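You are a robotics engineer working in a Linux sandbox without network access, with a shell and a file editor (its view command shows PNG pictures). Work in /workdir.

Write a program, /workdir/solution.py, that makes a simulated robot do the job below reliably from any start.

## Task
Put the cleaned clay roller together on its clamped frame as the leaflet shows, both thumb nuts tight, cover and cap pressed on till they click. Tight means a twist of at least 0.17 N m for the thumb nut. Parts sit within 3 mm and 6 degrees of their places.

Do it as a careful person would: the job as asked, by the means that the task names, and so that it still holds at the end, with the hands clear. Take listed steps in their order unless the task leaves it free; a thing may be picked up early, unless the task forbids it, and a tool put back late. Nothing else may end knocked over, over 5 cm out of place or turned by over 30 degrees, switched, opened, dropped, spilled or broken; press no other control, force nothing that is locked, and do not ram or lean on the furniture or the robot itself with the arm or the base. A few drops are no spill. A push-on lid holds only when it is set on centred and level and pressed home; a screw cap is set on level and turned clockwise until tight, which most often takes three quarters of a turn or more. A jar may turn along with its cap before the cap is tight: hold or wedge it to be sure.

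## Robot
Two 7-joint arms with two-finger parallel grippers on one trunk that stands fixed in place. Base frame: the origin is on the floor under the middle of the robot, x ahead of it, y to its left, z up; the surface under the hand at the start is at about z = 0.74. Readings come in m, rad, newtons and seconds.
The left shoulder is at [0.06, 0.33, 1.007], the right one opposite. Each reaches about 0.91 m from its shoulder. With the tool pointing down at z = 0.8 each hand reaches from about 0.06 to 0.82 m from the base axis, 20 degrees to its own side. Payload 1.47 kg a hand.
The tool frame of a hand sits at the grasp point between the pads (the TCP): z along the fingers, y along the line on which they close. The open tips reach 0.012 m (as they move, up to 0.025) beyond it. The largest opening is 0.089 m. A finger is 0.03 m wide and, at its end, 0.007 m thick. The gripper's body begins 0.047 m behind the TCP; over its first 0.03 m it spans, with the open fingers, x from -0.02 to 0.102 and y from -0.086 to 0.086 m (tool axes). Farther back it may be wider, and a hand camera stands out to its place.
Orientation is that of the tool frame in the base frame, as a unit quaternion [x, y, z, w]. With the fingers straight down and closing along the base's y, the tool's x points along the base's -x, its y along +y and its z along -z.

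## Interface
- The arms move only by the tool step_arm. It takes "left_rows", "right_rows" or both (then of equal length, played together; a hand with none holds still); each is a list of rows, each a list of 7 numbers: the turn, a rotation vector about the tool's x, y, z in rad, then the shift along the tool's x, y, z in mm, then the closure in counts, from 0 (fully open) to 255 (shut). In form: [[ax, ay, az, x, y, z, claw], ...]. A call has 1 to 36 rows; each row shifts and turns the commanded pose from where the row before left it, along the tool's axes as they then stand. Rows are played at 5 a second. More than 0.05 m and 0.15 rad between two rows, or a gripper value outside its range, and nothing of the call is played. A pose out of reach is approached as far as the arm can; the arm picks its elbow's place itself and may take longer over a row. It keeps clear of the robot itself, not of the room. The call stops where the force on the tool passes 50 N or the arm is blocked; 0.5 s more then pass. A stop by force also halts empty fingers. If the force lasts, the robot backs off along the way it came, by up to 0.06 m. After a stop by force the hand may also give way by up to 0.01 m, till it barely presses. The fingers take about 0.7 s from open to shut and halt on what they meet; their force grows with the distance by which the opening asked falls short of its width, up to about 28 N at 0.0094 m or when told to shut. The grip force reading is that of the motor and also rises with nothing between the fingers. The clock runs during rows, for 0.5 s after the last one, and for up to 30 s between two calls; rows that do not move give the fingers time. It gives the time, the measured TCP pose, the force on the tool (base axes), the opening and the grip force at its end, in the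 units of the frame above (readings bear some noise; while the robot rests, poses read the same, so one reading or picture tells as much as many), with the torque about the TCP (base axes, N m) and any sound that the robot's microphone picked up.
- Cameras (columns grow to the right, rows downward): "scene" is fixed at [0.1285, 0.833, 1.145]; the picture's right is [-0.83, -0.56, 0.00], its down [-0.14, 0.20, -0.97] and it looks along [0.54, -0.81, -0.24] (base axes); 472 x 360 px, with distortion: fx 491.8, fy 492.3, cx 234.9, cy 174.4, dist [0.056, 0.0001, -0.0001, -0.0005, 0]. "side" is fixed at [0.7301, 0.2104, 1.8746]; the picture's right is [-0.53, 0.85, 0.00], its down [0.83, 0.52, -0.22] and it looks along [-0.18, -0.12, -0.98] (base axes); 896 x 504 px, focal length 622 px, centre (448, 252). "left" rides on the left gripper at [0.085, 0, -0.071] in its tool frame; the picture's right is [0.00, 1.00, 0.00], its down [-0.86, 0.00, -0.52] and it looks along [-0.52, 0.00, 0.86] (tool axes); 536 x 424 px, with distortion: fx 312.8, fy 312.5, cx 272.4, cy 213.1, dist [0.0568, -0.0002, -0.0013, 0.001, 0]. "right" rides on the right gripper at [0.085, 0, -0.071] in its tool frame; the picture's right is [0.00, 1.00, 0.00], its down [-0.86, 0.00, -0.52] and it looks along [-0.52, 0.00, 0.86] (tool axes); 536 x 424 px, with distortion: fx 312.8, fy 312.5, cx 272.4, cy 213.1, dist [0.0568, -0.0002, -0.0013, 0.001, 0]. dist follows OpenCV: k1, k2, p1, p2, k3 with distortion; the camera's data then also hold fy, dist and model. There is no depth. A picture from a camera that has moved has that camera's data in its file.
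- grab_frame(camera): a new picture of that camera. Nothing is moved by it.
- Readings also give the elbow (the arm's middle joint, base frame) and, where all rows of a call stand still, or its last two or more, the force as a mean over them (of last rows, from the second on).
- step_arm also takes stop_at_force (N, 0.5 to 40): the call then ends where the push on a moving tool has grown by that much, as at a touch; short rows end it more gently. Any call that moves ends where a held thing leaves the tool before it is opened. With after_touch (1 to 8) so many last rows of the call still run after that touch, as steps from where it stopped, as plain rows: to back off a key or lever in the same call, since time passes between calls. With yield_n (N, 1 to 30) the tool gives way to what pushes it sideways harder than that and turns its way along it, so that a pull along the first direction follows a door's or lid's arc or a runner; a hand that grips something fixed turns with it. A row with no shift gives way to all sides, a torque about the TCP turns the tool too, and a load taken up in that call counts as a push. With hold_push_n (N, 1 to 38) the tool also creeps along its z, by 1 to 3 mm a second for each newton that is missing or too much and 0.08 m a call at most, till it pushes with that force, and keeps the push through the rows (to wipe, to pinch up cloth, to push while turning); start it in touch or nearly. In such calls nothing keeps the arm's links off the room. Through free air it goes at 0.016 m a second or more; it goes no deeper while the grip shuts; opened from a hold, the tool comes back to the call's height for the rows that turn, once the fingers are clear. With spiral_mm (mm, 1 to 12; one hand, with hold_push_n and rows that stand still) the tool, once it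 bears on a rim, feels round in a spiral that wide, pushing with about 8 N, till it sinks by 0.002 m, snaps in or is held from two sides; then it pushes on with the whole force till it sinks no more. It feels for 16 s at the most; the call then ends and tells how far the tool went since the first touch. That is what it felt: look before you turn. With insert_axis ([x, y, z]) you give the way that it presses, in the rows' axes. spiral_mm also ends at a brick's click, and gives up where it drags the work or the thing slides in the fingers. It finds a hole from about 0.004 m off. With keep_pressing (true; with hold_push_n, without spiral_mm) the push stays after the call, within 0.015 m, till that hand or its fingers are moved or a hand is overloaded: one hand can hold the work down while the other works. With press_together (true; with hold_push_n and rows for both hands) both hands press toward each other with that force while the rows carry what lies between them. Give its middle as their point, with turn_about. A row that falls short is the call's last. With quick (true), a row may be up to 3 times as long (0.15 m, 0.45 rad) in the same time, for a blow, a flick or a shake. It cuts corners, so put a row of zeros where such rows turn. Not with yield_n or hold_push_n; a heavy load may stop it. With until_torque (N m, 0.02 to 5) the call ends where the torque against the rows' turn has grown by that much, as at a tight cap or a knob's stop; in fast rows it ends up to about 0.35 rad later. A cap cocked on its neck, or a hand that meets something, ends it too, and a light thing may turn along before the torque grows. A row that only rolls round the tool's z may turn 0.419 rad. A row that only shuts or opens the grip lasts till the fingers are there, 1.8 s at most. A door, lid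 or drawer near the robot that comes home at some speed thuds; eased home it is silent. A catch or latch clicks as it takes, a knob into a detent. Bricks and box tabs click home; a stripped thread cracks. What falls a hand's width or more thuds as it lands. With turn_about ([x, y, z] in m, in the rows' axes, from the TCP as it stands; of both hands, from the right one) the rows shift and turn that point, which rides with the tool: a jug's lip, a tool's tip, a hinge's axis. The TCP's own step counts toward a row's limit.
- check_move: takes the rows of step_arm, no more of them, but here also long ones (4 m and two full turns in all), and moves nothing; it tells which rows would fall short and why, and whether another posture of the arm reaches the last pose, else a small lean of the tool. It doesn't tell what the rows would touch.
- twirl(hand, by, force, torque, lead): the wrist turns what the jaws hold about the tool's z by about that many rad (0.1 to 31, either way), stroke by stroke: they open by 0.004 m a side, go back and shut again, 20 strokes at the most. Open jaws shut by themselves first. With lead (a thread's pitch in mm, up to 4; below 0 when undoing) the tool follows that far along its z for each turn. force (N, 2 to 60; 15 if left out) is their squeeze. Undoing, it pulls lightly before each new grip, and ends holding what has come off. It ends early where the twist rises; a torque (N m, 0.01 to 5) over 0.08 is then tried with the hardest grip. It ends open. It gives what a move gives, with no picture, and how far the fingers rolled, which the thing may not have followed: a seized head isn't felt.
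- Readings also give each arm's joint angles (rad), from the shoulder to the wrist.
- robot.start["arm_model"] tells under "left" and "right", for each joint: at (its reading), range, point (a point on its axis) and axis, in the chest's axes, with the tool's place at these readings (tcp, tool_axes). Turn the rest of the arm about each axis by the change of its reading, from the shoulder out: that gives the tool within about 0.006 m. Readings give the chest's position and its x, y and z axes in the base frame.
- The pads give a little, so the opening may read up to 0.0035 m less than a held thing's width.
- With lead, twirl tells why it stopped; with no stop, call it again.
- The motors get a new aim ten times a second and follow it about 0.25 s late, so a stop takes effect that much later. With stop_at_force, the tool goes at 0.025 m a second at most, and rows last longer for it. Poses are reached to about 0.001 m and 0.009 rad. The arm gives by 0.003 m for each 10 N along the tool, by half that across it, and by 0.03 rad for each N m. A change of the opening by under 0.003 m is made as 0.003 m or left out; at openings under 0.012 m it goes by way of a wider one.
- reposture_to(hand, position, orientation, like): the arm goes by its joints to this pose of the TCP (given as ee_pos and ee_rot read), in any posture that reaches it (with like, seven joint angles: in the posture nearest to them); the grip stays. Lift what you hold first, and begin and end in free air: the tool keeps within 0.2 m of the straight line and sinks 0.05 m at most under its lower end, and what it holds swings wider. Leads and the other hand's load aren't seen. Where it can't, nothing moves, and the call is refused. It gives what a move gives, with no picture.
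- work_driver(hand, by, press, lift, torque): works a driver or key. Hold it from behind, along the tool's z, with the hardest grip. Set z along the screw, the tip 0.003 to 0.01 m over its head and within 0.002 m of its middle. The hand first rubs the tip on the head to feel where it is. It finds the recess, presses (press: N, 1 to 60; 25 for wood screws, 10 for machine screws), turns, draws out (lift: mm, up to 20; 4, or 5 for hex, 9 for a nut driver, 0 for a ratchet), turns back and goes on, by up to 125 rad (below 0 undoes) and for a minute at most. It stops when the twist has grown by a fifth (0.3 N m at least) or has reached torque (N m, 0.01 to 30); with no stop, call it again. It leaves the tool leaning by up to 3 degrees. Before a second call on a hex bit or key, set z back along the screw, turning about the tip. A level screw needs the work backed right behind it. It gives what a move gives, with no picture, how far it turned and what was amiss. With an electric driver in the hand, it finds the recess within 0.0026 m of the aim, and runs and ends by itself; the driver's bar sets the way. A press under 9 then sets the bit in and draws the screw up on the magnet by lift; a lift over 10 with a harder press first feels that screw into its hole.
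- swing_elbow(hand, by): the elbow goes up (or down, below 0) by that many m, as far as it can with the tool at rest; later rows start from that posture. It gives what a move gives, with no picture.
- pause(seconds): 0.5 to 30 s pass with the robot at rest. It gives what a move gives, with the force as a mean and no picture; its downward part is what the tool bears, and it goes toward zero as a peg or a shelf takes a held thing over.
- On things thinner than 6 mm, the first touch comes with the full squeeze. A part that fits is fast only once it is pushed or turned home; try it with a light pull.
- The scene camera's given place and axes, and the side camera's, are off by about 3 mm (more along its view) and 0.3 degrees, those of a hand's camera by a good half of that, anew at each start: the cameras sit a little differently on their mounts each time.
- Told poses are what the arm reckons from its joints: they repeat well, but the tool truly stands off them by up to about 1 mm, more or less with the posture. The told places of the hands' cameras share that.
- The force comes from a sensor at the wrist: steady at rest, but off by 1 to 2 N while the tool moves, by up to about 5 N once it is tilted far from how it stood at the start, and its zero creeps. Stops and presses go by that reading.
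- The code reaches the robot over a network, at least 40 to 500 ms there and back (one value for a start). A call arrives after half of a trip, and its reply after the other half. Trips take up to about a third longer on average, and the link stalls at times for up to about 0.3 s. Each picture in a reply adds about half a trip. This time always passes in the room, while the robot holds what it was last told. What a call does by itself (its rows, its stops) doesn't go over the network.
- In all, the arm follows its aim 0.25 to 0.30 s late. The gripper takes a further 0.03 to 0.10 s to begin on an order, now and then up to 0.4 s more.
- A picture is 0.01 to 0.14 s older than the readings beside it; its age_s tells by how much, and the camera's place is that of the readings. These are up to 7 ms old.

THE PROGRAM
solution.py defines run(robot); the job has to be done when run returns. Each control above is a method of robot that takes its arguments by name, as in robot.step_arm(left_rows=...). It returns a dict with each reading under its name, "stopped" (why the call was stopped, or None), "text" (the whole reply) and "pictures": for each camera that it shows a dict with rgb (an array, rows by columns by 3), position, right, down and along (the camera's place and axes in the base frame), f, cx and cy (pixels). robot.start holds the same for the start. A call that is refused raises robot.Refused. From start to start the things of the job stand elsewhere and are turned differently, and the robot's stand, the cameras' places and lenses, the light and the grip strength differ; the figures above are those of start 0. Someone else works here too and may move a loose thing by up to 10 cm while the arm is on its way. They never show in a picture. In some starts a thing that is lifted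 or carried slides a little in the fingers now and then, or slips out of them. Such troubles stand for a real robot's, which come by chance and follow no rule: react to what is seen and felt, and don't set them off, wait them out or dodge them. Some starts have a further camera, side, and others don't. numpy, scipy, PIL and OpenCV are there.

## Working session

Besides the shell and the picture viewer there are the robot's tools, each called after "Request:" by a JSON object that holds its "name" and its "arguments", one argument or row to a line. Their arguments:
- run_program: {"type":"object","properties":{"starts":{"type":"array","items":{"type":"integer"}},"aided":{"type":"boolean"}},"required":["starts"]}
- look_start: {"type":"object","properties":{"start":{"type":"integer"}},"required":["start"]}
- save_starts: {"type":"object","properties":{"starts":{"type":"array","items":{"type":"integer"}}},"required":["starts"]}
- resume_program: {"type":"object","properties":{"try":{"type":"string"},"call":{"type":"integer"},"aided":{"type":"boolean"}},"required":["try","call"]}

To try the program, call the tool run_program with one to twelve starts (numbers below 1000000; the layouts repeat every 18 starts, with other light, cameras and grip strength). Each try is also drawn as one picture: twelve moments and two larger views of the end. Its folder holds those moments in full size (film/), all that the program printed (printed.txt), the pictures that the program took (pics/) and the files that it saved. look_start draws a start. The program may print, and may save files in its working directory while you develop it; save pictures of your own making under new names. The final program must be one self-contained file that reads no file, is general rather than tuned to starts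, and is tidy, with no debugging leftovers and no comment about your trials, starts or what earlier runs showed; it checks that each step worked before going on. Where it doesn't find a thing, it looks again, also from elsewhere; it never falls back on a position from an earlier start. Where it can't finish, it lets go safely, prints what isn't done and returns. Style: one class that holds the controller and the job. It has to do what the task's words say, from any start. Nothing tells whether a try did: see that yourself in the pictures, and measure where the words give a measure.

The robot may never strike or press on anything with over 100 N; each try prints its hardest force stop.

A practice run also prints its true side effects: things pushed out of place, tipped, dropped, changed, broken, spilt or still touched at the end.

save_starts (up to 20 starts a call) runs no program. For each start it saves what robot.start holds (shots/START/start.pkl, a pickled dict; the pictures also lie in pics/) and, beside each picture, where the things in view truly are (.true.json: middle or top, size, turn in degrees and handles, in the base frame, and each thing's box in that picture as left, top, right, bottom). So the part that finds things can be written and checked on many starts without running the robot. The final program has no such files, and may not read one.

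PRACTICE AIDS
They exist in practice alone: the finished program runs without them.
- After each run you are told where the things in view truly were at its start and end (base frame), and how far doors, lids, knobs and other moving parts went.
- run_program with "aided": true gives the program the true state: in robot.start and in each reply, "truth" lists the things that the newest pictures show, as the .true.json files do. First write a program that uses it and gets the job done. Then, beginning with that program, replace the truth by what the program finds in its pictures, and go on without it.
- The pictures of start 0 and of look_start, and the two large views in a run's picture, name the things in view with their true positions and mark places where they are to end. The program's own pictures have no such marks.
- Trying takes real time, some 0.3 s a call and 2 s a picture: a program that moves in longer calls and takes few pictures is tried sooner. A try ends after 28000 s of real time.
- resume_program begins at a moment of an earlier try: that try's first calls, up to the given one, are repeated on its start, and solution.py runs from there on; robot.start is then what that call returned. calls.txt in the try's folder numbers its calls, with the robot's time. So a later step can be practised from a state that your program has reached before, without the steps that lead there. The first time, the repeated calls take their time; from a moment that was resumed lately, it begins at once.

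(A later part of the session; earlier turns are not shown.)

```bash
cd /workdir && cat src/n_look.py
```

```text
    # ------------------------------------------------------------ looking

    def snap(self, hand):
        picture = self.robot.grab_frame(camera=hand)['pictures'][hand]
        tool = shift(*-self.camera_offsets[hand]) @ told_camera(picture) @ inverse(CAMERA_MOUNT)
        return self.develop(hand, make_shot(picture, tool, self.opening(hand)))

    def develop(self, hand, shot):
        """Gives a picture its camera's true pose, and the shade that the table has in it."""
        shot.hand, shot.pose = hand, shot.tool @ self.mounts[hand]
        shot.grey = commonest_shade(shades_of(sample(shot.rgb, pixel_grid(shot, 6))), self.greys[hand])
        return shot

    def overview(self, x, y):
        """A picture from high above this spot, or as near to it as an arm gets."""
        hand = HANDS[int(y < 0)]
        shoulder, camera = self.shoulders[hand], downward(90 if hand == 'left' else -90) @ turn(Z, 90)
        tool = shift(max(x, 400), y, TABLE + 370) @ camera @ inverse(CAMERA_MOUNT)
        while np.linalg.norm(wrist_of(shoulder, tool)[0] - shoulder) > ARM_LENGTH - 15:
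            tool = shift(*10 * unit((shoulder - tool[:3, 3]) * (1, 1, 0))) @ tool
        self.travel(hand, tool)
        return self.snap(hand)

    def tune_camera(self, hand, shots):
        self.mounts[hand] = calibrate(shots)
        middle = map_points(TABLE)[57:200:2, 200:400:2].reshape(-1, 3)
        shades = np.concatenate([shades_of(sample(shot.rgb, project(shot, middle[in_view(shot, middle)])))
                                 for shot in shots])
        self.greys[hand] = commonest_shade(shades, np.median(shades, 0))
        for shot in shots:
            self.develop(hand, shot)

    def others(self, *without):
        """Model and pose of all else whose place is known."""
        return [(thing.model, thing.pose) for thing in self.things
                if thing not in without and thing.state not in ('held', 'lost')]

    def recognise(self, thing, shots):
        """Looks for a thing in these pictures: in its slots, upright, and then in any stance.
        Gives the best (credit, pose), which is taken for the thing if it is likely."""
        model, others = thing.model, self.others(thing)
        slots = [self.board.pose @ turn(Z, yaw) @ shift(*slot) for slot in SLOTS.get(model, ())
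                 for yaw in (0, 180) if self.board.state != 'lost']
        slots = [slot for slot in slots if all(np.hypot(*(slot - pose)[:2, 3]) > 8 for _, pose in others)]
        best = 0.0, None
        for stances in (None, model.stances[:1], model.stances[1:]):
            found = ([examine(model, slot, shots, others, 0) for slot in slots + thing.seats] if stances is None
                     else locate(model, shots, others, stances))
            best = best_of([best, *((score - 0.13 * self.doubts(thing, pose), pose) for score, pose in found)])
            if best[0] > LIKELY:
                thing.pose, thing.state = best[1], 'seen'
                break
        return best

    @staticmethod
    def doubts(thing, pose):
        """How often a closer look has failed to find the thing at this pose."""
        return sum(np.linalg.norm(apply(pose, thing.model.centre) - decoy) < 12 for decoy in thing.decoys)

    @staticmethod
    def give_up_on(part, reason):
        """Notes that what was taken for the part may be something else, and gives the setback to raise."""
        part.state = 'lost'
        part.decoys.append(apply(part.pose, part.model.centre))
        return Setback(reason)

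    def follow_board(self, shots):
        """Sees whether the parts board has been moved, along with all that stands on it."""
        board, before = self.board, self.board.pose
        riders = {thing: thing.state for thing in self.things
                  if thing.model in SLOTS and thing.state not in ('held', 'lost') and before is not None
                  and inside(BOARD.solids, apply(inverse(before), thing.pose[:3, 3] - 2 * Z))}
        for thing in riders:
            thing.state = 'lost'
        if self.recognise(board, shots)[0] > LIKELY and riders:
            board.pose = min(board.pose, board.pose @ turn(Z, 180), key=lambda pose: angle_between(pose, before))
        for thing, state in riders.items():
            thing.pose, thing.state = board.pose @ inverse(before) @ thing.pose, state

    def viewpoints(self, hand, thing):
        """The poses of the tool from which a thing can be seen closely, each with its line of sight and its merit."""
        model, cloud = thing.model, self.obstacles(detail='coarse')
        others = neighbours(model, thing.pose, self.others(thing))
        points = apply(thing.pose, thinned(model.coarse, model.radius / 2))
        for yaw, pitch, farther in itertools.product(range(0, 360, 30), (0, 20, 35, -50), (1, 1.5)):
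            sight = apply(downward(yaw, pitch), SIGHT)
            eye = apply(thing.pose, model.centre) - farther * (115 + 1.5 * model.radius) * sight
            tool = shift(*eye) @ downward(yaw, pitch) @ shift(*-CAMERA_MOUNT[:3, 3])
            cost = strain(self.shoulders[hand], tool)
            if cost < np.inf and self.passable(hand, tool, cloud):
                hidden = np.mean(np.any([hidden_by(*other, eye, points) for other in others], 0))
                merit = 1.3 - hidden - 0.1 * cost - 0.4 * farther + 0.1 * sight[2] ** 2
                yield Record(hand=hand, tool=tool, sight=sight, merit=merit)

    def look_around(self, thing):
        """Close pictures of a thing from three sides, by the hand that gets the better views."""
        views = max((list(self.viewpoints(hand, thing)) for hand in HANDS),
                    key=lambda views: sum(max(view.merit, 0.01) ** 2 for view in views))
        shots = []
        for _ in range(min(len(views), 6)):
            view = max(views, key=lambda view: view.merit)
            views.remove(view)
            for other in views:
                other.merit -= np.exp(-np.sum((other.sight - view.sight) ** 2) / 0.3)
            with contextlib.suppress(Setback):
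                self.travel(view.hand, view.tool)
                shots.append(self.snap(view.hand))
            if len(shots) == 3:
                break
        return shots or [self.overview(*thing.pose[:2, 3])]

    def scrutinise(self, part):
        """Makes certain how a part lies, by a close look from several sides."""
        model = part.model
        if model in SLOTS and self.board.state != 'lost' and distance(part.pose, self.board.pose) < 150:
            self.follow_board([self.overview(*part.pose[:2, 3])])
        score, pose = make_out(model, part.pose, part.seats, self.look_around(part), self.others(part))
        if score < CLEAR - 0.02 * part.hunts:
            raise self.give_up_on(part, 'a closer look does not show it')
        part.pose, part.state = pose, 'certain' if apart(model, pose, part.pose) < 30 + model.radius else 'doubtful'

    def vantages(self, thing):
        """Sets of pictures: of where a thing was last, then of all the table, and into the frame's corners."""
        spots = LOOKOUTS
        if thing.pose is not None:
            last = thing.pose[:2, 3]
            spots = [last, last + (0, 70), *sorted(spots, key=lambda spot: np.linalg.norm(spot - last))]
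        shots = []
        for count, spot in enumerate(spots):
            with contextlib.suppress(Setback):
                shots = [*shots[-1:], self.overview(*spot)]
                yield shots
                if count == 3 and thing.seats:
                    yield self.look_around(self.frame)

    def search(self, thing):
        """Looks for a thing anew. If no picture shows it clearly, a part is taken to be where it is likeliest."""
        best = 0.0, None
        for shots in self.vantages(thing):
            if thing.model in SLOTS:
                self.follow_board(shots)
            best = best_of([best, self.recognise(thing, shots)])
            if best[0] > LIKELY:
                break
        else:
            thing.hunts += 1
            if best[0] < DOUBTFUL / 2 or not thing.model.bands:
                thing.decoys.clear()
                raise Setback(f'the {thing.model.name} is nowhere to be seen')
        thing.pose, thing.state = best[1], 'doubtful' if thing.model.bands else 'seen'

    def survey(self):
        """Looks the table over, and finds the frame, the parts and what stands in the way."""
        for hand in HANDS:
            self.start_afresh(hand)
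        shots = [self.overview(*spot) for spot in SURVEY]
        for hand in HANDS:
            self.tune_camera(hand, [shot for shot in shots if shot.hand == hand])
        self.take_stock(shots)
        for thing in self.things:
            if thing.state == 'lost':
                with contextlib.suppress(Setback):
                    self.search(thing)

    def take_stock(self, shots):
        if self.recognise(self.frame, shots)[0] <= LIKELY:
            self.search(self.frame)
        self.frame.state = 'fixed'
        for hand in HANDS:
            self.frames[hand] = fit(FRAME, self.frame.pose, [shot for shot in shots if shot.hand == hand],
                                    (2, 2, 1, 0.1, 0.1, 0.5))[0]
        table, paper, wood = material_maps(shots, TABLE + 2, ('table', 'paper', 'wood'))
        scene = make_shot(self.robot.start['pictures']['scene'], shift(z=-1000), OPEN)
        scene.pose = told_camera(self.robot.start['pictures']['scene'])
        self.things.append(Record(model=SHEET, pose=leaflet_pose(paper - table, self.frame.pose, [*shots, scene]),
                                  state='fixed'))
        for thing in sorted(self.things, key=lambda thing: -thing.model.radius):
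            if thing.state == 'lost':
                self.recognise(thing, shots)
        self.bare = cv2.medianBlur(np.uint8(table > 0.55), 5)
        known = cv2.dilate(np.uint8(height_map(self.others()) > 2), np.ones((7, 7)))
        inland = cv2.morphologyEx(self.bare, cv2.MORPH_CLOSE, np.ones((41, 41)))
        wooden = map_points(TABLE)[cv2.medianBlur(np.uint8(wood > 0.6), 3) * inland > known]
        self.clutter = np.concatenate([wooden + z * Z for z in (4, 8, 12)])
```

```bash
cd /workdir && cat src/f_find.py
```

```text
# ---------------------------------------------------------------- finding things

# Shades of each material: log(red / green), log(green / blue) and log(brightness), less the table's.
SHADES = {'table': [(0, 0, 0.05), (0, 0.02, -0.3)],
          'ground': [(0, 0, 0.05), (0, 0.02, -0.3), (0.03, 0.05, -0.7), (0.23, 0.37, -0.05)],
          'paper': [(0.02, 0.1, 0.35), (0.03, 0.12, 0.1)],
          'wood': [(0.23, 0.37, -0.05), (0.14, 0.2, 0.1), (0.27, 0.4, -0.6)],
          'brass': [(-0.02, 0.17, 0.35), (0.05, 0.35, 0.3), (0.12, 0.55, 0.15), (0.24, 0.7, -0.2),
                    (0.2, 0.58, -0.5), (0.28, 0.8, -0.85), (0.35, 1, -1.3), (0.43, 1.05, -0.9), (0.52, 1.35, -0.7)],
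          'ivory': [(0, 0.09, 0.4), (0.03, 0.15, 0.15), (0.07, 0.2, -0.3), (0.1, 0.2, -0.7)],
          'brown': [(0.26, 0.28, -0.3), (0.3, 0.34, -0.8), (0.3, 0.36, -1.3)],
          'pink': [(0.67, -0.35, 0.05), (0.48, -0.25, 0.1), (0.38, -0.21, 0.12), (0.65, -0.3, -0.6),
                   (0.77, -0.33, -0.35), (0.85, -0.32, -0.8), (0.85, -0.3, -1.15)],
          'green': [(-0.32, 0.1, -0.15), (-0.2, 0.05, 0.1), (-0.28, 0.1, -0.7)],
          'black': [(0.02, 0, -0.8), (0.06, 0.06, -1.3), (0.1, 0.1, -1.8), (0.18, 0.22, -1.4)],
          'steel': [(0, 0, 0.4), (0, 0.02, -0.15), (0.06, 0.1, -0.57), (0.26, 0.4, -0.45)]}
SHADE_SPREAD = np.array([0.09, 0.14, 0.3], np.float32)
DOUBTFUL, LIKELY, CLEAR, SURE = 0.22, 0.3, 0.34, 0.45  # credits of a sighting
SURVEY = [(540, 590), (430, 400), (640, 400), (640, 130), (430, 130),
          (430, -140), (640, -140), (640, -410), (430, -410), (540, -600)]
LOOKOUTS = list(itertools.product((420, 660), (520, 270, 20, -230, -480, -700)))
MAP_CORNER, MAP_CELL, MAP_SHAPE = (100, -900), 3, (330, 600)
LEDGES = 0.0, 11.5, 20.3, 29.5, 150.0  # the table, the frame's foot, the parts board, the cheek, the side plate


def shades_of(rgb):
    red, green, blue = np.moveaxis(np.log(rgb + 6), -1, 0)
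    return np.stack([red - green, green - blue, (red + green + blue) / 3], -1)


def commonest_shade(shades, guess):
    """The centre of the cluster of shades that lies nearest to the guess."""
    for width in (0.1, 0.07, 0.05, 0.04, 0.04):
        weights = np.exp(-np.sum(((shades - guess) / (width, width, 0.5)) ** 2, 1))
        guess = (weights @ shades + 20 * guess) / (weights.sum() + 20)
    return guess


def likeness(shot, pixels, material):
    """How much (0 to 1) the picture looks like that material at these pixels."""
    shades = (shades_of(sample(shot.rgb, pixels)) - shot.grey)[..., None, :]
    return np.exp(-0.5 * np.min(np.sum(((shades - SHADES[material]) / SHADE_SPREAD) ** 2, -1), -1))


def pixel_grid(shot, spacing):
    height, width = shot.rgb.shape[:2]
    return np.mgrid[4:width - 4:spacing, 4:height - 4:spacing].reshape(2, -1).T


def colour_match(model, pose, shots, others=()):
    """The share of the model's surface in view that has its colour in the pictures."""
    matches = [[]]
    for shot in shots:
        points, colours = in_sight(facing_skin, model, pose, shot, others)
        pixels = project(shot, apply(pose, points))
        matches += [likeness(shot, pixels[colours == colour], colour) for colour in set(colours)]
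    matches = np.concatenate(matches)
    return matches.sum() / (len(matches) + 10)


def resting(model, stance):
    """The model's pose when it rests on the table in this stance, its centre over the origin."""
    pose = turn(X, stance[0]) @ turn(Z, stance[1]) @ shift(*-model.centre)
    return shift(z=TABLE - (apply(pose, model.cloud)[:, 2].min() if stance[0] else -model.centre[2])) @ pose


@functools.cache
def tipped(model, stance):
    """The stance with as much more tilt as still lets the part fall back into it."""
    heights = [apply(resting(model, (stance[0] + extra, stance[1])), model.skin.mean(0))[2]
               for extra in range(10, 90, 5)]
    return stance[0] + 0.45 * (10 + 5 * np.argmax(np.diff(heights) < 0)), stance[1]


def cells(points):
    """Indices of these points in a map of the table."""
    return tuple(np.clip((points[..., k] - MAP_CORNER[k]) // MAP_CELL, 0, MAP_SHAPE[k] - 1).astype(int)
                 for k in (0, 1))


def height_map(things):
    heights = np.zeros(MAP_SHAPE, np.float32)
    for model, pose in things:
        points = apply(pose, model.cloud)
        np.maximum.at(heights, cells(points), points[:, 2] - TABLE)
    return cv2.morphologyEx(heights, cv2.MORPH_CLOSE, np.ones((3, 3)))


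def ledges(others):
    """Heights over the table at which a thing may stand, each with a map of where it can."""
    heights = height_map([other for other in others if other[0] in (FRAME, BOARD, PLATE)])
    return [(level, cv2.dilate(np.uint8(np.abs(heights - level) < 3), np.ones((7, 7))) > 0) for level in LEDGES]


def edge_match(shot, view, grain, points, directions):
    """How well (0 to 1) edges at these points agree with the gradients of a blurred view."""
    pixels, normals = picture_normals(shot, points, directions)
    contrast = grain * edge_strength(view, pixels, normals) / sample(view.level, pixels)[..., 0]
    return contrast / (contrast + 0.03)


def grain_of(model, shot, centre):
    """The blur (pixels) at which the model still shows its shape."""
    return max(model.radius * shot.lens[0, 0] / np.linalg.norm(shot.pose[:3, 3] - centre) / 13, 1)


def sweep(model, stance, shot, floors, others, area):
    """Tries a resting pose at every heading on all that has its colour; gives the best (score, pose) pairs."""
    eye = apply(inverse(stance), (0, 0, TABLE + 370))
    edges, directions, *_ = facing_edges(model, eye)
    skin, colours = facing_skin(model, eye, 600)
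    inland = np.linalg.norm(skin[:, None] - edges, axis=2).min(1) * (colours == model.colour)
    anchor = apply(stance, skin[np.argmax(inland)])
    grain = grain_of(model, shot, on_level(shot, shot.lens[:2, 2], TABLE)[0])
    view = gradients(shot.rgb, grain)
    pixels = pixel_grid(shot, 1.3 * grain)
    pixels = pixels[likeness(shot, pixels, model.colour) > np.maximum(likeness(shot, pixels, 'table'), 0.25)]
    if not len(pixels):
        return []
    parts = [other for other in others if other[0].bands]
    spots = [on_level(shot, pixels, anchor[2] + level) for level, _ in floors]
    unclaimed = visible(shot, on_level(shot, pixels, TABLE), parts)
    spots = np.concatenate([points[where[cells(points)] & unclaimed] for points, (_, where) in zip(spots, floors)])
    middle, radius = area or (shot.pose[:3, 3], 700)
    spots = spots[np.hypot(*(spots - middle).T[:2]) < radius]
    spots = spots[visible(shot, spots, others)]
    period = model.symmetry if abs(stance[2, 2]) > 0.9 else 360
    spins = [turn(Z, yaw) @ shift(*-anchor) @ stance for yaw in np.arange(0, period or 1, 7.5)]
    spot, spin = np.indices((len(spots), len(spins))).reshape(2, -1)
    scores, random = np.zeros(len(spot)), np.random.default_rng(0)

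    def placed(points):
        return np.array([apply(pose, points) for pose in spins])[spin] + spots[spot, None]

    for samples, kept in ((6, 12000), (14, 2000), (40, 300), (100, 300)):
        picked = random.integers(len(edges), size=samples)
        points = placed(edges[picked])
        scores += edge_match(shot, view, grain, points, placed(edges[picked] + directions[picked]) - points).sum(1)
        picked = random.integers(len(skin), size=samples // 2)
        for colour in set(colours[picked]):
            scores += likeness(shot, project(shot, placed(skin[picked][colours[picked] == colour])), colour).sum(1)
        best = np.argsort(-scores)[:kept]
        scores, spot, spin = scores[best], spot[best], spin[best]
    return distinct(model, [(score / 240, shift(*spots[i]) @ spins[k]) for score, i, k in zip(scores, spot, spin)], 4)


def best_of(scored):
    return max(scored, key=lambda pair: pair[0], default=(0.0, None))


def distinct(model, scored, count):
    """The best of these (score, pose) pairs that differ from one another."""
    chosen = []
    for score, pose in sorted(scored, key=lambda pair: -pair[0]):
        marks = apply(pose, model.centre + model.radius * np.array([0 * Z, Z, X * (model.symmetry == 360)]))
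        if all(np.linalg.norm(marks - other, axis=1).max() > 0.35 * model.radius for *_, other in chosen):
            chosen.append((score, pose, marks))
            if len(chosen) == count:
                break
    return [(score, pose) for score, pose, _ in chosen]


def polish(model, pose, shots, reach, others=(), axes=np.eye(3), pivot=None, effort=1):
    """Searches for a better pose within that reach (along and about the axes), in ever finer rounds."""
    basis, random = np.kron(np.eye(2), axes) * np.array(reach, float), np.random.default_rng(0)
    centre = apply(pose, model.centre if pivot is None else pivot)
    views = []
    for shot in shots:
        points, directions, *_ = in_sight(facing_edges, model, pose, shot, others)
        skin, colours = in_sight(facing_skin, model, pose, shot, others)
        if len(points) > 15:
            picked, grain = random.integers(len(points), size=70), min(grain_of(model, shot, centre), 3)
            views.append((shot, gradients(shot.rgb, grain), grain, apply(pose, points[picked]),
                          directions[picked] @ pose[:3, :3].T, apply(pose, skin[colours == model.colour][:25])))
    states = random.uniform(-1, 1, (700 * effort, 6))
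    for scatter in (0.2, 0.1, 0.05, 0.0):
        twists = states @ basis.T
        spins, scores = Rotation.from_rotvec(np.radians(twists[:, 3:])).as_matrix(), np.zeros(len(states))

        def moved(points):
            return (points - centre) @ spins.transpose(0, 2, 1) + (centre + twists[:, None, :3])

        for shot, view, grain, points, directions, skin in views:
            scores += edge_match(shot, view, grain, moved(points), directions).sum(1)
            scores += likeness(shot, project(shot, moved(skin)), model.colour).sum(1)
        best = states[np.argsort(-scores)[:12 * effort]]
        states = np.clip(np.r_[best, random.normal(np.repeat(best, 16, 0), scatter)], -1, 1)
    return nudged(pose, basis @ best[0], centre) if views else pose


def credit(model, pose, shots, support, others):
    """How sure (0 to 1) it is that the model stands at this pose, by its edges and its colours."""
    return support * np.sqrt(colour_match(model, pose, shots, others))


def neighbours(model, pose, others):
    centre = apply(pose, model.centre)
    return [(other, place) for other, place in others
            if np.linalg.norm(apply(place, other.centre) - centre) < other.radius + model.radius + 90]


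def plausible(model, pose, shots, others):
    """Whether the model would stand clear of the other things, with bare table or one of them around it."""
    others, points = neighbours(model, pose, others), apply(pose, model.coarse)
    centre = apply(pose, model.centre)
    core, rim = points - 3 * unit(points - centre), points + 9 * unit((points - centre) * (1, 1, 0))
    for other, place in others:
        if (inside(other.solids, apply(inverse(place), core)).mean() > 0.25
                or other.bands and model.bands and np.linalg.norm(apply(place, other.centre) - centre) < 15):
            return False
    parts = [other for other in others if other[0].bands and model.bands]
    if not any(visible(shot, on_level(shot, project(shot, centre), TABLE + 1), parts) for shot in shots) and parts:
        return False
    rim[:, 2] = TABLE + 0.5
    around = [likeness(shot, project(shot, rim[visible(shot, rim, [(model, pose), *others])]), 'ground')
              for shot in shots]
    return model in (FRAME, PLATE) or np.mean(np.concatenate([np.ones(8), *around]) > 0.3) > 0.6


def grounded(model, pose, eye):
    """The pose moved along the line of sight until the model's lowest point is on the nearest ledge."""
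    gaps = apply(pose, model.cloud)[:, 2].min() - TABLE - np.array(LEDGES)
    ray = apply(pose, model.centre) - eye
    return shift(*-ray / ray[2] * np.clip(min(gaps, key=abs), -6, 6)) @ pose


def flipped(model, pose, axis, degrees):
    """The pose turned about one of the model's own axes through its centre."""
    return pose @ shift(*model.centre) @ turn(axis, degrees) @ shift(*-model.centre)


def squared(model, pose):
    """A round part that lies on its side is rolled until its x axis is level."""
    if model.symmetry or abs(pose[2, 2]) > 0.97:
        return pose
    return pose @ turn(Z, np.degrees(np.arctan2(-pose[2, 0], pose[2, 1])))


def sunk(model, pose):
    return max(TABLE - apply(pose, model.cloud)[:, 2].min(), 0)


def examine(model, pose, shots, others, reach):
    """Settles a pose that may be off by that reach, or turned to a like heading. Gives (credit, pose)."""
    near = neighbours(model, pose, others)
    seeing = [shot for shot in shots if in_view(shot, apply(pose, model.coarse)).mean() > 0.3]
    if not seeing:
        return 0.0, pose
    level = abs(pose[2, 2]) > 0.9
    spin = 10 if model.symmetry or not level else 0
    starts = [(pose, 0.25, 0.2) if level else (pose, 0.4, 8)]
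    if model is PLATE:
        starts = [(shift(*pose[:2, 3], TABLE) @ turn(Z, heading(pose)), 0.25, 0.2), (pose, 3, 12)]
    results = []
    for start, lift, tipping in starts:
        if reach:
            start = polish(model, start, seeing, (reach, reach, 4 * (lift - 0.25), tipping, tipping, spin), near)
        for yaw in model.twins if reach else (0,):
            twin = flipped(model, start, Z, yaw)
            for _ in range(1 if level else 2):
                twin = twin if level else grounded(model, twin, seeing[-1].pose[:3, 3])
                twin, support = fit(model, twin, seeing, (3, 3, lift, tipping / 2, tipping / 2, spin / 2), others=near)
            odd = max(min(abs(lean(twin) - tilt) for tilt, _ in (UPRIGHT, *model.stances)) - 15, 0)
            trust = 1 - 0.02 * lift - 0.03 * sunk(model, twin) - 0.02 * odd
            results.append((trust * credit(model, twin, seeing, support, near), squared(model, twin)))
    return best_of(results)


def locate(model, shots, others, stances, area=None):
    """The likeliest places of such a thing as (credit, pose) pairs; what is partly out of view counts less.
    An area (middle, radius) narrows the search."""
    floors = ledges(others)[:None if model.bands else 1]
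    found = []
    for stance in stances:
        guesses = [guess for shot in shots
                   for guess in sweep(model, resting(model, stance), shot, floors, others, area)]
        found += [examine(model, pose, shots, others, 13) for _, pose in distinct(model, guesses, 6)]
    return [(score * np.any([in_view(shot, apply(pose, model.coarse)) for shot in shots], 0).mean(), pose)
            for score, pose in found if plausible(model, pose, shots, others)]


def weigh(model, pose, shots, others):
    """The mean credit of a pose in these pictures, each counting by how much of the model it shows."""
    others = neighbours(model, pose, others)
    shares = [visible(shot, apply(pose, model.coarse), others).mean() + 0.01 for shot in shots]
    fits = [fit(model, pose, [shot], [0.4] * 6, (2, 1.5), others=others) for shot in shots]
    credits = [credit(model, near, [shot], support, others) for shot, (near, support) in zip(shots, fits)]
    return np.average(credits, weights=shares) * (1 - 0.03 * sunk(model, pose))


def make_out(model, guess, seats, shots, others):
    """The likeliest (credit, pose) of a part in close pictures, whether it rests in a stance or lies aslant."""
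    guesses = [guess, *seats] + [flipped(model, guess, X, 180)] * (INVERTED in model.stances)
    found = [examine(model, pose, shots, others, 5) for pose in guesses]
    found += locate(model, shots, others, model.stances, (apply(guess, model.centre), 50 + model.radius))
    scored = [(weigh(model, pose, shots, others), pose) for _, pose in distinct(model, found, 5)]
    reach = np.array([5, 5, 8] + [min(700 / model.radius, 35)] * 3)
    for count in (4, 2):
        for _, pose in distinct(model, scored, count):
            near = neighbours(model, pose, others)
            for scale, effort in ((1, 10 - count), (0.6, 3), (0.3, 2)):
                pose = polish(model, pose, shots, scale * reach, near, effort=effort)
            for yaw in model.twins:
                twin = fit(model, flipped(model, pose, Z, yaw), shots, (2, 2, 2, 5, 5, 5), others=near)[0]
                scored.append((0.9 * weigh(model, twin, shots, near), squared(model, twin)))
    return best_of(scored)


def at_seat(model, pose, seat):
    error = inverse(seat) @ pose
    return (np.linalg.norm(np.maximum(error[:3, 3], (-np.inf, -np.inf, 0))) < 3 and lean(error) < 6
            and (model.symmetry != 360 or abs(heading(error)) < 6))


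def map_points(z):
    x, y = (np.indices(MAP_SHAPE) + 0.5) * MAP_CELL + np.reshape(MAP_CORNER, (2, 1, 1))
    return np.dstack([x, y, np.full(MAP_SHAPE, z)])


def material_maps(shots, z, materials):
    """For each material a map of its mean likeness at height z; 0 where no picture shows."""
    points = map_points(z).reshape(-1, 3)
    sums, counts = np.zeros((len(materials), len(points)), np.float32), np.zeros(len(points), np.float32)
    for shot in shots:
        seen = in_view(shot, points, 2)
        sums[:, seen] += [likeness(shot, project(shot, points[seen]), material) for material in materials]
        counts += seen
    return (sums / np.maximum(counts, 1)).reshape(-1, *MAP_SHAPE)


def leaflet_pose(contrast, frame, shots):
    """Finds the leaflet by the line behind the frame where the table gives way to paper, then by its edges."""
    strip = np.array(list(itertools.product(range(-210, 211, 20), (-12, -7.5, -3, 3, 7.5, 12), [0])))
    spots = frame[:3, 3] + list(itertools.product(range(100, 400, 2), range(-200, 201, 10), [0]))
    yaws = np.arange(-114, -65, 2)
    scores = np.array([contrast[cells(spots[:, None] + apply(turn(Z, yaw), strip))] @ np.sign(strip[:, 1])
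                       for yaw in yaws])
    yaw, spot = np.unravel_index(np.argmax(scores), scores.shape)
    pose = shift(*spots[spot]) @ turn(Z, yaws[yaw]) @ turn(X, 60)
    pose = fit(SHEET, pose, shots, (1, 8, 1, 0.2, 0.2, 2), (9, 6, 3, 2), pivot=np.zeros(3))[0]
    ends = np.array(list(itertools.product((-210, 210), range(10, 300, 10), [0])))

    def brighter_inside(pose):
        total = 0.0
        for shot in shots:
            seen = ends[in_view(shot, apply(pose, ends))]
            inner, outer = (shades_of(sample(shot.rgb, project(shot, apply(pose, seen * (scale, 1, 1)))))[:, 2]
                            for scale in (0.985, 1.015))
            total += np.clip(inner - outer, -0.2, 0.2).sum()
        return total

    return max((pose @ shift(aside) for aside in range(-40, 41, 2)), key=brighter_inside)
```

```bash
cd /workdir && cat src/e_see.py; cat dev_base.py dev_log.py
```

```text
# ---------------------------------------------------------------- pictures

SWELL = 0.2  # how much larger or smaller than its model a part may look
EVIDENCE = 100  # how many independent measurements the edge points of one fit are worth


def told_camera(picture):
    pose = shift(*1000 * np.array(picture['position']))
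    pose[:3, :3] = Rotation.from_matrix(np.c_[picture['right'], picture['down'], picture['along']]).as_matrix()
    return pose


def gradients(rgb, blur):
    """The picture smoothed, its colour gradients, and the brightness to measure them against."""
    smooth = cv2.GaussianBlur(np.asarray(rgb, np.float32), (0, 0), blur)
    return Record(rgb=smooth, level=cv2.GaussianBlur(smooth.mean(2), (0, 0), 2.0)[..., None] + 30,
                  slopes=[cv2.Scharr(smooth, -1, *order, scale=1 / 32) for order in ((1, 0), (0, 1))])


def make_shot(picture, tool, opening):
    """A hand camera's picture with its gradients, its lens and the state of the hand."""
    lens = np.array([[picture['f'], 0, picture['cx']],
                     [0, picture.get('fy', picture['f']), picture['cy']], [0, 0, 1.0]])
    return Record(**vars(gradients(picture['rgb'], 0.7)), tool=tool, opening=opening, lens=lens,
                  dist=np.array(picture.get('dist', [0] * 5), float))


def project(shot, points):
    local = (points - shot.pose[:3, 3]) @ shot.pose[:3, :3]
    depth = np.maximum(local[..., 2], 1.0)
    x, y = np.clip(local[..., 0] / depth, -3, 3), np.clip(local[..., 1] / depth, -3, 3)
    k1, k2, p1, p2, k3 = shot.dist
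    r = x * x + y * y
    gain = 1 + r * (k1 + r * (k2 + r * k3))
    u = x * gain + 2 * p1 * x * y + p2 * (r + 2 * x * x)
    v = y * gain + 2 * p2 * x * y + p1 * (r + 2 * y * y)
    return np.stack([u, v], -1) * shot.lens.diagonal()[:2] + shot.lens[:2, 2]


def on_level(shot, pixels, z):
    """Where the rays through these pixels meet the level plane at height z."""
    flat = cv2.undistortPoints(np.array(pixels, float).reshape(-1, 1, 2), shot.lens, shot.dist)[:, 0]
    rays = np.c_[flat, np.ones(len(flat))] @ shot.pose[:3, :3].T
    return shot.pose[:3, 3] + rays * ((z - shot.pose[2, 3]) / np.minimum(rays[:, 2:], -1e-3))


def sample(image, pixels):
    flat = pixels.reshape(-1, 2).astype(np.float32)
    rows = np.resize(flat, (len(flat) // 1024 + 1, 1024, 2))
    values = cv2.remap(image, rows, None, cv2.INTER_LINEAR, borderMode=cv2.BORDER_REPLICATE)
    return values.reshape(-1, image.shape[2])[:len(flat)].reshape(pixels.shape[:-1] + image.shape[2:])


def in_view(shot, points, margin=0.5):
    """Which points lie in the picture and are not hidden by the fingers."""
    pixels = project(shot, points)
    seen = np.all((pixels > 3) & (pixels < np.array(shot.rgb.shape[1::-1]) - 4), 1)
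    seen &= (points - shot.pose[:3, 3]) @ shot.pose[:3, 2] > 20
    to_tool = inverse(shot.tool)
    fingers = hand_boxes(shot.opening)[:-3] + np.array([[-margin], [margin]])
    seen[seen] = ~behind_boxes(fingers, apply(to_tool, shot.pose[:3, 3]), apply(to_tool, points[seen]))
    return seen


def hidden_by(model, pose, eye, points, start=0.6):
    """Which points the model, standing at this pose, hides from the eye."""
    to_model = inverse(pose)
    points = apply(to_model, points)
    rays = unit(apply(to_model, eye) - points)
    spans = (np.array([model.low, model.high])[:, None] - points) / np.where(rays == 0, 1e-9, rays)
    enter, leave = np.maximum(spans.min(0).max(1), start), spans.max(0).min(1)
    hidden = enter < leave
    steps = enter[hidden, None] + (leave - enter)[hidden, None] * np.linspace(0, 1, 36) ** 1.6
    hidden[hidden] = inside(model.solids, points[hidden, None] + rays[hidden, None] * steps[..., None]).any(1)
    return hidden


def visible(shot, points, others):
    seen = in_view(shot, points)
    for model, pose in others:
        seen[seen] = ~hidden_by(model, pose, shot.pose[:3, 3], points[seen])
    return seen


def facing_edges(model, eye):
    """Points, directions and outward normals of the edges that the eye sees (model axes), and which are outlines."""
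    facing = np.einsum('nkj,nj->nk', model.edges[:, 2:], eye - model.edges[:, 0]) > 0
    outline = facing[:, 0] != facing[:, 1]
    chosen = np.flatnonzero(outline | (model.sharp & facing[:, 0]))
    lifted = model.edges[chosen, 0] + 0.15 * (model.edges[chosen, 2] + model.edges[chosen, 3])
    chosen = chosen[~hidden_by(model, np.eye(4), eye, lifted)]
    return model.edges[chosen, 0], model.edges[chosen, 1], unit(model.edges[chosen, 2:].sum(1)), outline[chosen]


def facing_skin(model, eye, count=200):
    """Some of the surface points that the eye sees (model axes), and their colours."""
    chosen = np.flatnonzero(np.sum(model.normals * unit(eye - model.skin), 1) > 0.4)
    chosen = np.random.default_rng(0).permutation(chosen)[:count]
    chosen = chosen[~hidden_by(model, np.eye(4), eye, model.skin[chosen] + 2.5 * model.normals[chosen])]
    return model.skin[chosen], model.colours[chosen]


def in_sight(facing, model, pose, shot, others=()):
    """Those of the model's facing edges or skin that show in the picture."""
    found = facing(model, apply(inverse(pose), shot.pose[:3, 3]))
    seen = visible(shot, apply(pose, found[0]), others)
    return [values[seen] for values in found]


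def picture_normals(shot, points, directions):
    pixels = project(shot, points)
    along = unit(project(shot, points + 0.1 * directions) - pixels)
    return pixels, np.stack([along[..., 1], -along[..., 0]], -1)


def edge_strength(shot, pixels, normals):
    """The colour gradient across an edge with these normals, less a share of that along it."""
    dx, dy = (sample(slope, pixels) for slope in shot.slopes)
    across = np.linalg.norm(dx * normals[..., :1] + dy * normals[..., 1:], axis=-1)
    along = np.linalg.norm(dy * normals[..., :1] - dx * normals[..., 1:], axis=-1)
    return np.maximum(across - 0.7 * along, 0)


def nearest_edges(shot, pixels, normals, reach):
    """For each pixel the offset, along its normal, of the likeliest edge, and its clearness (0 to 1)."""
    offsets = np.arange(-reach - 0.5, reach + 0.6, 0.5)
    strength = edge_strength(shot, pixels[:, None] + offsets[:, None] * normals[:, None], normals[:, None])
    before, here, after = strength[:, :-2], strength[:, 1:-1], strength[:, 2:]
    contrast = here / sample(shot.level, pixels)
    clearness = np.where((here >= before) & (here > after), contrast ** 2 / (contrast ** 2 + 0.04 ** 2), 0)
    best = np.argmax(clearness * np.exp(-0.8 * (offsets[1:-1] / reach) ** 2), 1)
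    pick = np.arange(len(pixels)), best
    fine = 0.25 * (after - before)[pick] / np.maximum((2 * here - before - after)[pick], 1e-6)
    return offsets[1:-1][best] + np.clip(fine, -0.25, 0.25), clearness[pick]


def fit(model, pose, shots, spread, reaches=(5, 3, 2, 1.5), axes=np.eye(3), others=(), pivot=None):
    """Aligns the model's edges with the pictures'. spread tells how far the given pose may be off along and about
    the axes; blur and bevels may also swell or shrink the part. Returns the pose and the share of edges seen."""
    basis = np.c_[np.kron(np.eye(2), axes) * np.array(spread, float), np.zeros(6)]
    centre = apply(pose, model.centre if pivot is None else pivot)
    state, support = np.zeros(7), 0.0
    for reach in reaches:
        current = nudged(pose, basis @ state, centre)
        slopes, offsets, weights, outlines = [], [], [], []
        for shot in shots:
            points, directions, outward, outline = in_sight(facing_edges, model, current, shot, others)
            if len(points) < 8:
                continue
            points, swell = apply(current, points + SWELL * state[6] * outward), SWELL * outward @ current[:3, :3].T
            pixels, normals = picture_normals(shot, points, directions @ current[:3, :3].T)
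            offset, clearness = nearest_edges(shot, pixels, normals, reach)
            push = np.stack([np.sum((project(shot, points + 0.1 * axis) - pixels) * normals, 1) * 10
                             for axis in np.eye(3)], 1)
            lever = points - centre - (basis @ state)[:3]
            slopes.append(np.c_[np.c_[push, np.radians(np.cross(lever, push))] @ basis[:, :6], np.sum(push * swell, 1)])
            offsets.append(offset)
            weights.append(clearness)
            outlines.append(outline)
        if not slopes:
            return pose, 0.0
        slopes, offsets, weights, outlines = map(np.concatenate, (slopes, offsets, weights, outlines))
        step = np.zeros(7)
        for scale in (reach, reach / 2, reach / 3, reach / 4):
            trust = weights / (1 + ((offsets - slopes @ step) / scale) ** 2) ** 2 * EVIDENCE / len(weights)
            step = np.linalg.solve(slopes.T @ (slopes * trust[:, None]) + np.eye(7),
                                   slopes.T @ (trust * offsets) - state)
        state += step
        support = np.average(weights * np.exp(-((offsets - slopes @ step) / 1.1) ** 2),
                             weights=np.where(outlines, 1.0, 0.5))
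    return nudged(pose, basis @ state, centre), support


def finger_outline(opening):
    """Points and directions (tool axes) along the straight outlines of both fingers."""
    lines = [((16, 6.85, -4), (16, 6.85, -16)), ((15, 2.5, -1.15), (15, 6, -1.15)),
             ((11, 0.05, -0.95), (-11, 0.05, -0.95)), ((-14.65, 0.05, -5), (-14.65, 0.05, -34))]
    base = np.array([0, opening / 2, tip_reach(opening)])
    points = np.concatenate([np.linspace(a, b, 16) + base for a, b in lines])
    directions = np.repeat([unit(np.subtract(b, a)) for a, b in lines], 16, axis=0)
    return (np.concatenate([points, points * (1, -1, 1)]),
            np.concatenate([directions, directions * (1, -1, 1)]))


def calibrate(shots):
    """The camera's true seat on the hand, from where the fingers show in its pictures.
    The last unknown is by how many pixels the lens's blur makes them look thinner."""
    spread = np.array([1.6, 1.6, 1.6, 0.16, 0.16, 0.16, 0.5])
    outlines = [finger_outline(shot.opening) for shot in shots]

    def camera(values):
        return Record(pose=nudged(CAMERA_MOUNT, values[:6], CAMERA_MOUNT[:3, 3]), lens=shots[0].lens,
                      dist=shots[0].dist)

    def misfit(values, points, found, normals, weights, scale):
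        errors = np.sum((project(camera(values), points) - found) * normals, 1) + values[6]
        return np.r_[1.5 * weights * errors / np.sqrt(len(shots) * np.hypot(1, errors / scale)), values / spread]

    values = np.zeros(7)
    for reach in (14, 9, 5, 3, 2, 2):
        marks = []
        for shot, (points, directions) in zip(shots, outlines):
            pixels, normals = picture_normals(camera(values), points, directions)
            offsets, clearness = nearest_edges(shot, pixels, normals, reach)
            found = pixels + offsets[:, None] * normals
            before, after = (sample(shot.rgb, found + side * normals).max(1) for side in (-2.5, 2.5))
            dark_on_light = np.minimum(before, after) < 0.6 * np.maximum(before, after)
            marks.append((points, found, normals * np.sign(after - before)[:, None], clearness * dark_on_light))
        values = least_squares(misfit, values, args=(*map(np.concatenate, zip(*marks)), reach / 8)).x
    return camera(values).pose
import pickle,time,traceback
np.set_printoptions(precision=2,suppress=True,linewidth=200)
LOG=open('log.txt','w')
def log(*a): print(*a,file=LOG); LOG.flush()
class Spy:
    def __init__(s,robot): s._r=robot; s.out=[]; s.n=0; s.tag=''; s.st=dict(robot.start); s.truth=robot.start.get('truth')
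    def __getattr__(s,name):
        f=getattr(s._r,name)
        if name in('start','Refused'): return f
        def g(**k):
            s.n+=1
            try: o=f(**k)
            except s._r.Refused as e: log(f'#{s.n}',name,'REFUSED',e); raise
            if o.get('truth'): s.truth=o['truth']
            if name=='grab_frame':
                c=k['camera']; p=dict(o['pictures'][c]); p.update(hand=c,tag=s.tag,st={a:v for a,v in s.st.items() if a not in('pictures','text','truth','arm_model')},truth=o.get('truth')); s.out.append(p); log(f'#{s.n} snap',len(s.out)-1,c,s.tag)
            elif name=='check_move':
                if 'short' in o['text']: log(f'#{s.n} check',o['text'])
            else:
                s.st.update(o); hs=[k['hand']] if 'hand' in k else [h for h in HANDS if h+'_rows' in k]
                args={a:(len(b) if a.endswith('rows') else np.round(b,2).tolist() if isinstance(b,(list,float)) else b) for a,b in k.items() if a not in('hand','position','orientation','like')}
                extra=[l for l in o['text'].split('\n') if not l.startswith(('left_','right_','chest','clock','left joints','right joints'))]
                for h in hs: log(f'#{s.n}',name if name!='step_arm' else '',' '.join(f'{a}={b}' for a,b in args.items()),f"t={o['clock']}",np.array(o[h+'_ee_pos'])*1000,'F',o[h+'_ft_force'],'T',o[h+'_wrist_torque'],'w',round(o[h+'_opening']*1000,1),*(['q',np.degrees(o[h+'_joint angles']).round().astype(int).tolist()] if args.get(h+'_rows',99)>12 and len(args)==1 or name!='step_arm' else []),*(['|',*extra] if extra else []))
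            return o
        return g
    def save(s): pickle.dump(s.out,open('shots.pkl','wb'))
NAMES={'roller bush':BUSH,'long roller':LONG_ROLLER,'short roller':SHORT_ROLLER,'spacer tube':TUBE,'roller side plate':PLATE,'thumb nut':NUT,'roller gear':GEAR,'gear cover':COVER,'roller hand crank':CRANK,'shaft cap':CAP,'roller parts board':BOARD}
def true_pose(t):
    m=NAMES[t['name']]; T=shift(*np.array(t['centre'])*1000)@turn(Z,t['yaw'])
    if m is BOARD or not t['tilt']: T[2,3]=t['foot_top_z'][0]*1000; return T@shift(-m.centre[0],0,0)
    return T@shift(*-m.centre)
def in_frame(job,pose):
    T=inverse(job.frame.pose)@pose; return f'{T[:3,3]} yaw {heading(T):.1f} lean {lean(T):.1f}'
def tell_truth(job,model):
    for t in job.robot.truth or []:
        if NAMES.get(t['name']) is model: log('   TRUE',t['name'],in_frame(job,true_pose(t)),'tilt',t['tilt'])
def _wrap_fn(name,show):
    f=globals()[name]
    def g(*a,**k):
        r=f(*a,**k)
        if _DEPTH[0] and _DEPTH[0][-1] in _SHOW.get(name,()): log('     ',name,show(a,k,r))
        return r
    globals()[name]=g
_DEPTH=[[]]; _SHOW={'examine':('recheck',),'fit':('inspect_load','is_seated','install'),'weigh':('scrutinise','recheck')}
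def _rel(a,k,r):
    ax=k.get('axes',np.eye(3)); pv=k.get('pivot'); pv=a[0].centre if pv is None else pv
    d=(apply(r[0],pv)-apply(a[1],pv))@ax; w=np.degrees(Rotation.from_matrix(r[0][:3,:3]@a[1][:3,:3].T).as_rotvec())@ax
    return f'{a[0].name} {r[1]:.2f} d{d} w{w}'
_wrap_fn('examine',lambda a,k,r:f'{r[0]:.2f} {apply(r[1],a[0].centre)} yaw {heading(r[1]):.0f} lean {lean(r[1]):.0f}')
_wrap_fn('weigh',lambda a,k,r:f'{r:.2f} {apply(a[1],a[0].centre)} yaw {heading(a[1]):.0f} lean {lean(a[1]):.0f}')
_wrap_fn('fit',_rel)
def _truth_of(job,model,pose):
    c=[t for t in job.robot.truth or [] if NAMES.get(t['name']) is model]
    if not c: return 'no truth'
    t=min(c,key=lambda t:np.linalg.norm(np.array(t['centre'])*1000-apply(pose,model.centre)))
    e=apply(pose,model.centre)-np.array(t['centre'])*1000
    return f"ERR {e} yaw {wrapped(heading(pose)-t['yaw'],model.symmetry or 360) if model.symmetry else 0:.1f} lean {lean(pose):.1f} true tilt {t['tilt']} foot {t['foot_top_z'][0]*1000-740:.0f}"
DROPS=globals().get('DROPS',0.0)
class Dev(RollerAssembly):
    drop_in=None
    def accomplish(self,step):
        rng=self.rng=np.random.default_rng([LEAFLET.index(step),int(abs(self.robot.start['right_ee_pos'][1])*1e4),int(self.robot.start['pictures']['left']['f']*100)])
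        self.drop_in=bool(rng.random()<DROPS*(0.5 if step.model in (LONG_ROLLER,SHORT_ROLLER,TUBE,PLATE) else 1))
        super().accomplish(step)
    def play(self,hand,poses,**options):
        if self.drop_in and self.loads[hand] and _DEPTH[0][-1]=='carry' and len(poses)>8 and not options:
            self.drop_in=False; k=int(self.rng.integers(1,min(len(poses)-3,32)))
            rows=rows_along([self.tool(hand),*poses[:k+3]],255)
            for r in rows[k:]: r[6]=int(max((OPEN-self.loads[hand].width-16)/0.35,0))
            log('  INJECT drop at',poses[k][:3,3]); reply=dict(self.call('step_arm',**{hand+'_rows':rows})); self.call('pause',seconds=0.6); self.set_opening(hand,0)
            reply['stopped']='dropped'; return reply
        return super().play(hand,poses,**options)
def _wrap(name,before=None,after=None):
    f=getattr(Dev,name)
    def g(self,*a,**k):
        _DEPTH[0].append(name); t0=time.time()
        if before: before(self,*a,**k)
        try: r=f(self,*a,**k)
        except Setback as e: log('  !!',name,e); raise
        finally: _DEPTH[0].pop()
        if after: after(self,r,time.time()-t0,*a,**k)
        return r
    setattr(Dev,name,g)
def _state(s):
    return dict(things=[(t.model.name,t.pose,t.state) for t in s.things],clutter=s.clutter,bare=s.bare,greys=dict(s.greys),mounts=dict(s.mounts),frames=dict(s.frames))
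_STATES=[]
def _tag(s,part,step,direct=True):
    s.robot.tag=step.model.name; log('=====',LEAFLET.index(step),step.model.name,part.state,'t',s.readings['clock'],'adv',len(_STATES),time.strftime('%H:%M'))
    d=_state(s); d.update(part=s.things.index(part),step=LEAFLET.index(step),shot=len(s.robot.out),bare=None if _STATES else s.bare); _STATES.append(d)
_wrap('advance',_tag); _wrap('carry')
_wrap('plan',after=lambda s,r,dt,part,*a,**k:log('  plan',r.hand,f'{r.cost:.1f}','final' if r.final else f'stop {r.target[:3,3]} lean {lean(r.target):.0f}','w',r.width,'tilt',[round(180-lean(q@r.grasp)) for q in (part.pose,r.target)],'yaw',[round(heading(q@r.grasp)) for q in (part.pose,r.target)],f'{dt:.0f}s') if r else log('  !! plan none'))
_wrap('recheck',after=lambda s,r,dt,part,shot:log('  recheck',_truth_of(s,part.model,part.pose)))
_wrap('scrutinise',after=lambda s,r,dt,part:log('  scrutiny',part.model.name,part.state,apply(part.pose,part.model.centre),_truth_of(s,part.model,part.pose),f'{dt:.0f}s'))
def _load(s,r,dt,hand,**k): p=s.loads[hand]; log('  inhand',_truth_of(s,p.model,r.tool@inverse(p.grasp)))
_wrap('inspect_load',after=_load); _wrap('pick'); _wrap('drag_out'); _wrap('screw_tight')
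_wrap('touch',after=lambda s,r,dt,*a,**k:log('  touch',r,'tilt',180-lean(s.tool(r[0]))))
_wrap('install'); _wrap('search',after=lambda s,r,dt,t:log('  found',t.model.name,t.pose[:3,3],_truth_of(s,t.model,t.pose),f'{dt:.0f}s'))
_wrap('lower',after=lambda s,r,dt,*a,**k:log(f'  lower left {r:.1f}'))
_wrap('is_seated',after=lambda s,r,dt,hand,part,step,seat:log('  seated',r,(inverse(seat)@part.pose)[:3,3],in_frame(s,part.pose),_truth_of(s,part.model,part.pose)))
_wrap('survey',after=lambda s,r,dt:log('survey',f'{dt:.0f}s',[(t.model.name,t.state if t.pose is None else t.pose[:3,3].round().tolist()) for t in s.things],len(s.clutter)))
def run(robot):
    job=Dev(Spy(robot))
    try: job.work()
    except Exception: log(traceback.format_exc()); print(traceback.format_exc()[-400:])
    job.robot.save(); pickle.dump(_STATES,open('states.pkl','wb'))
```

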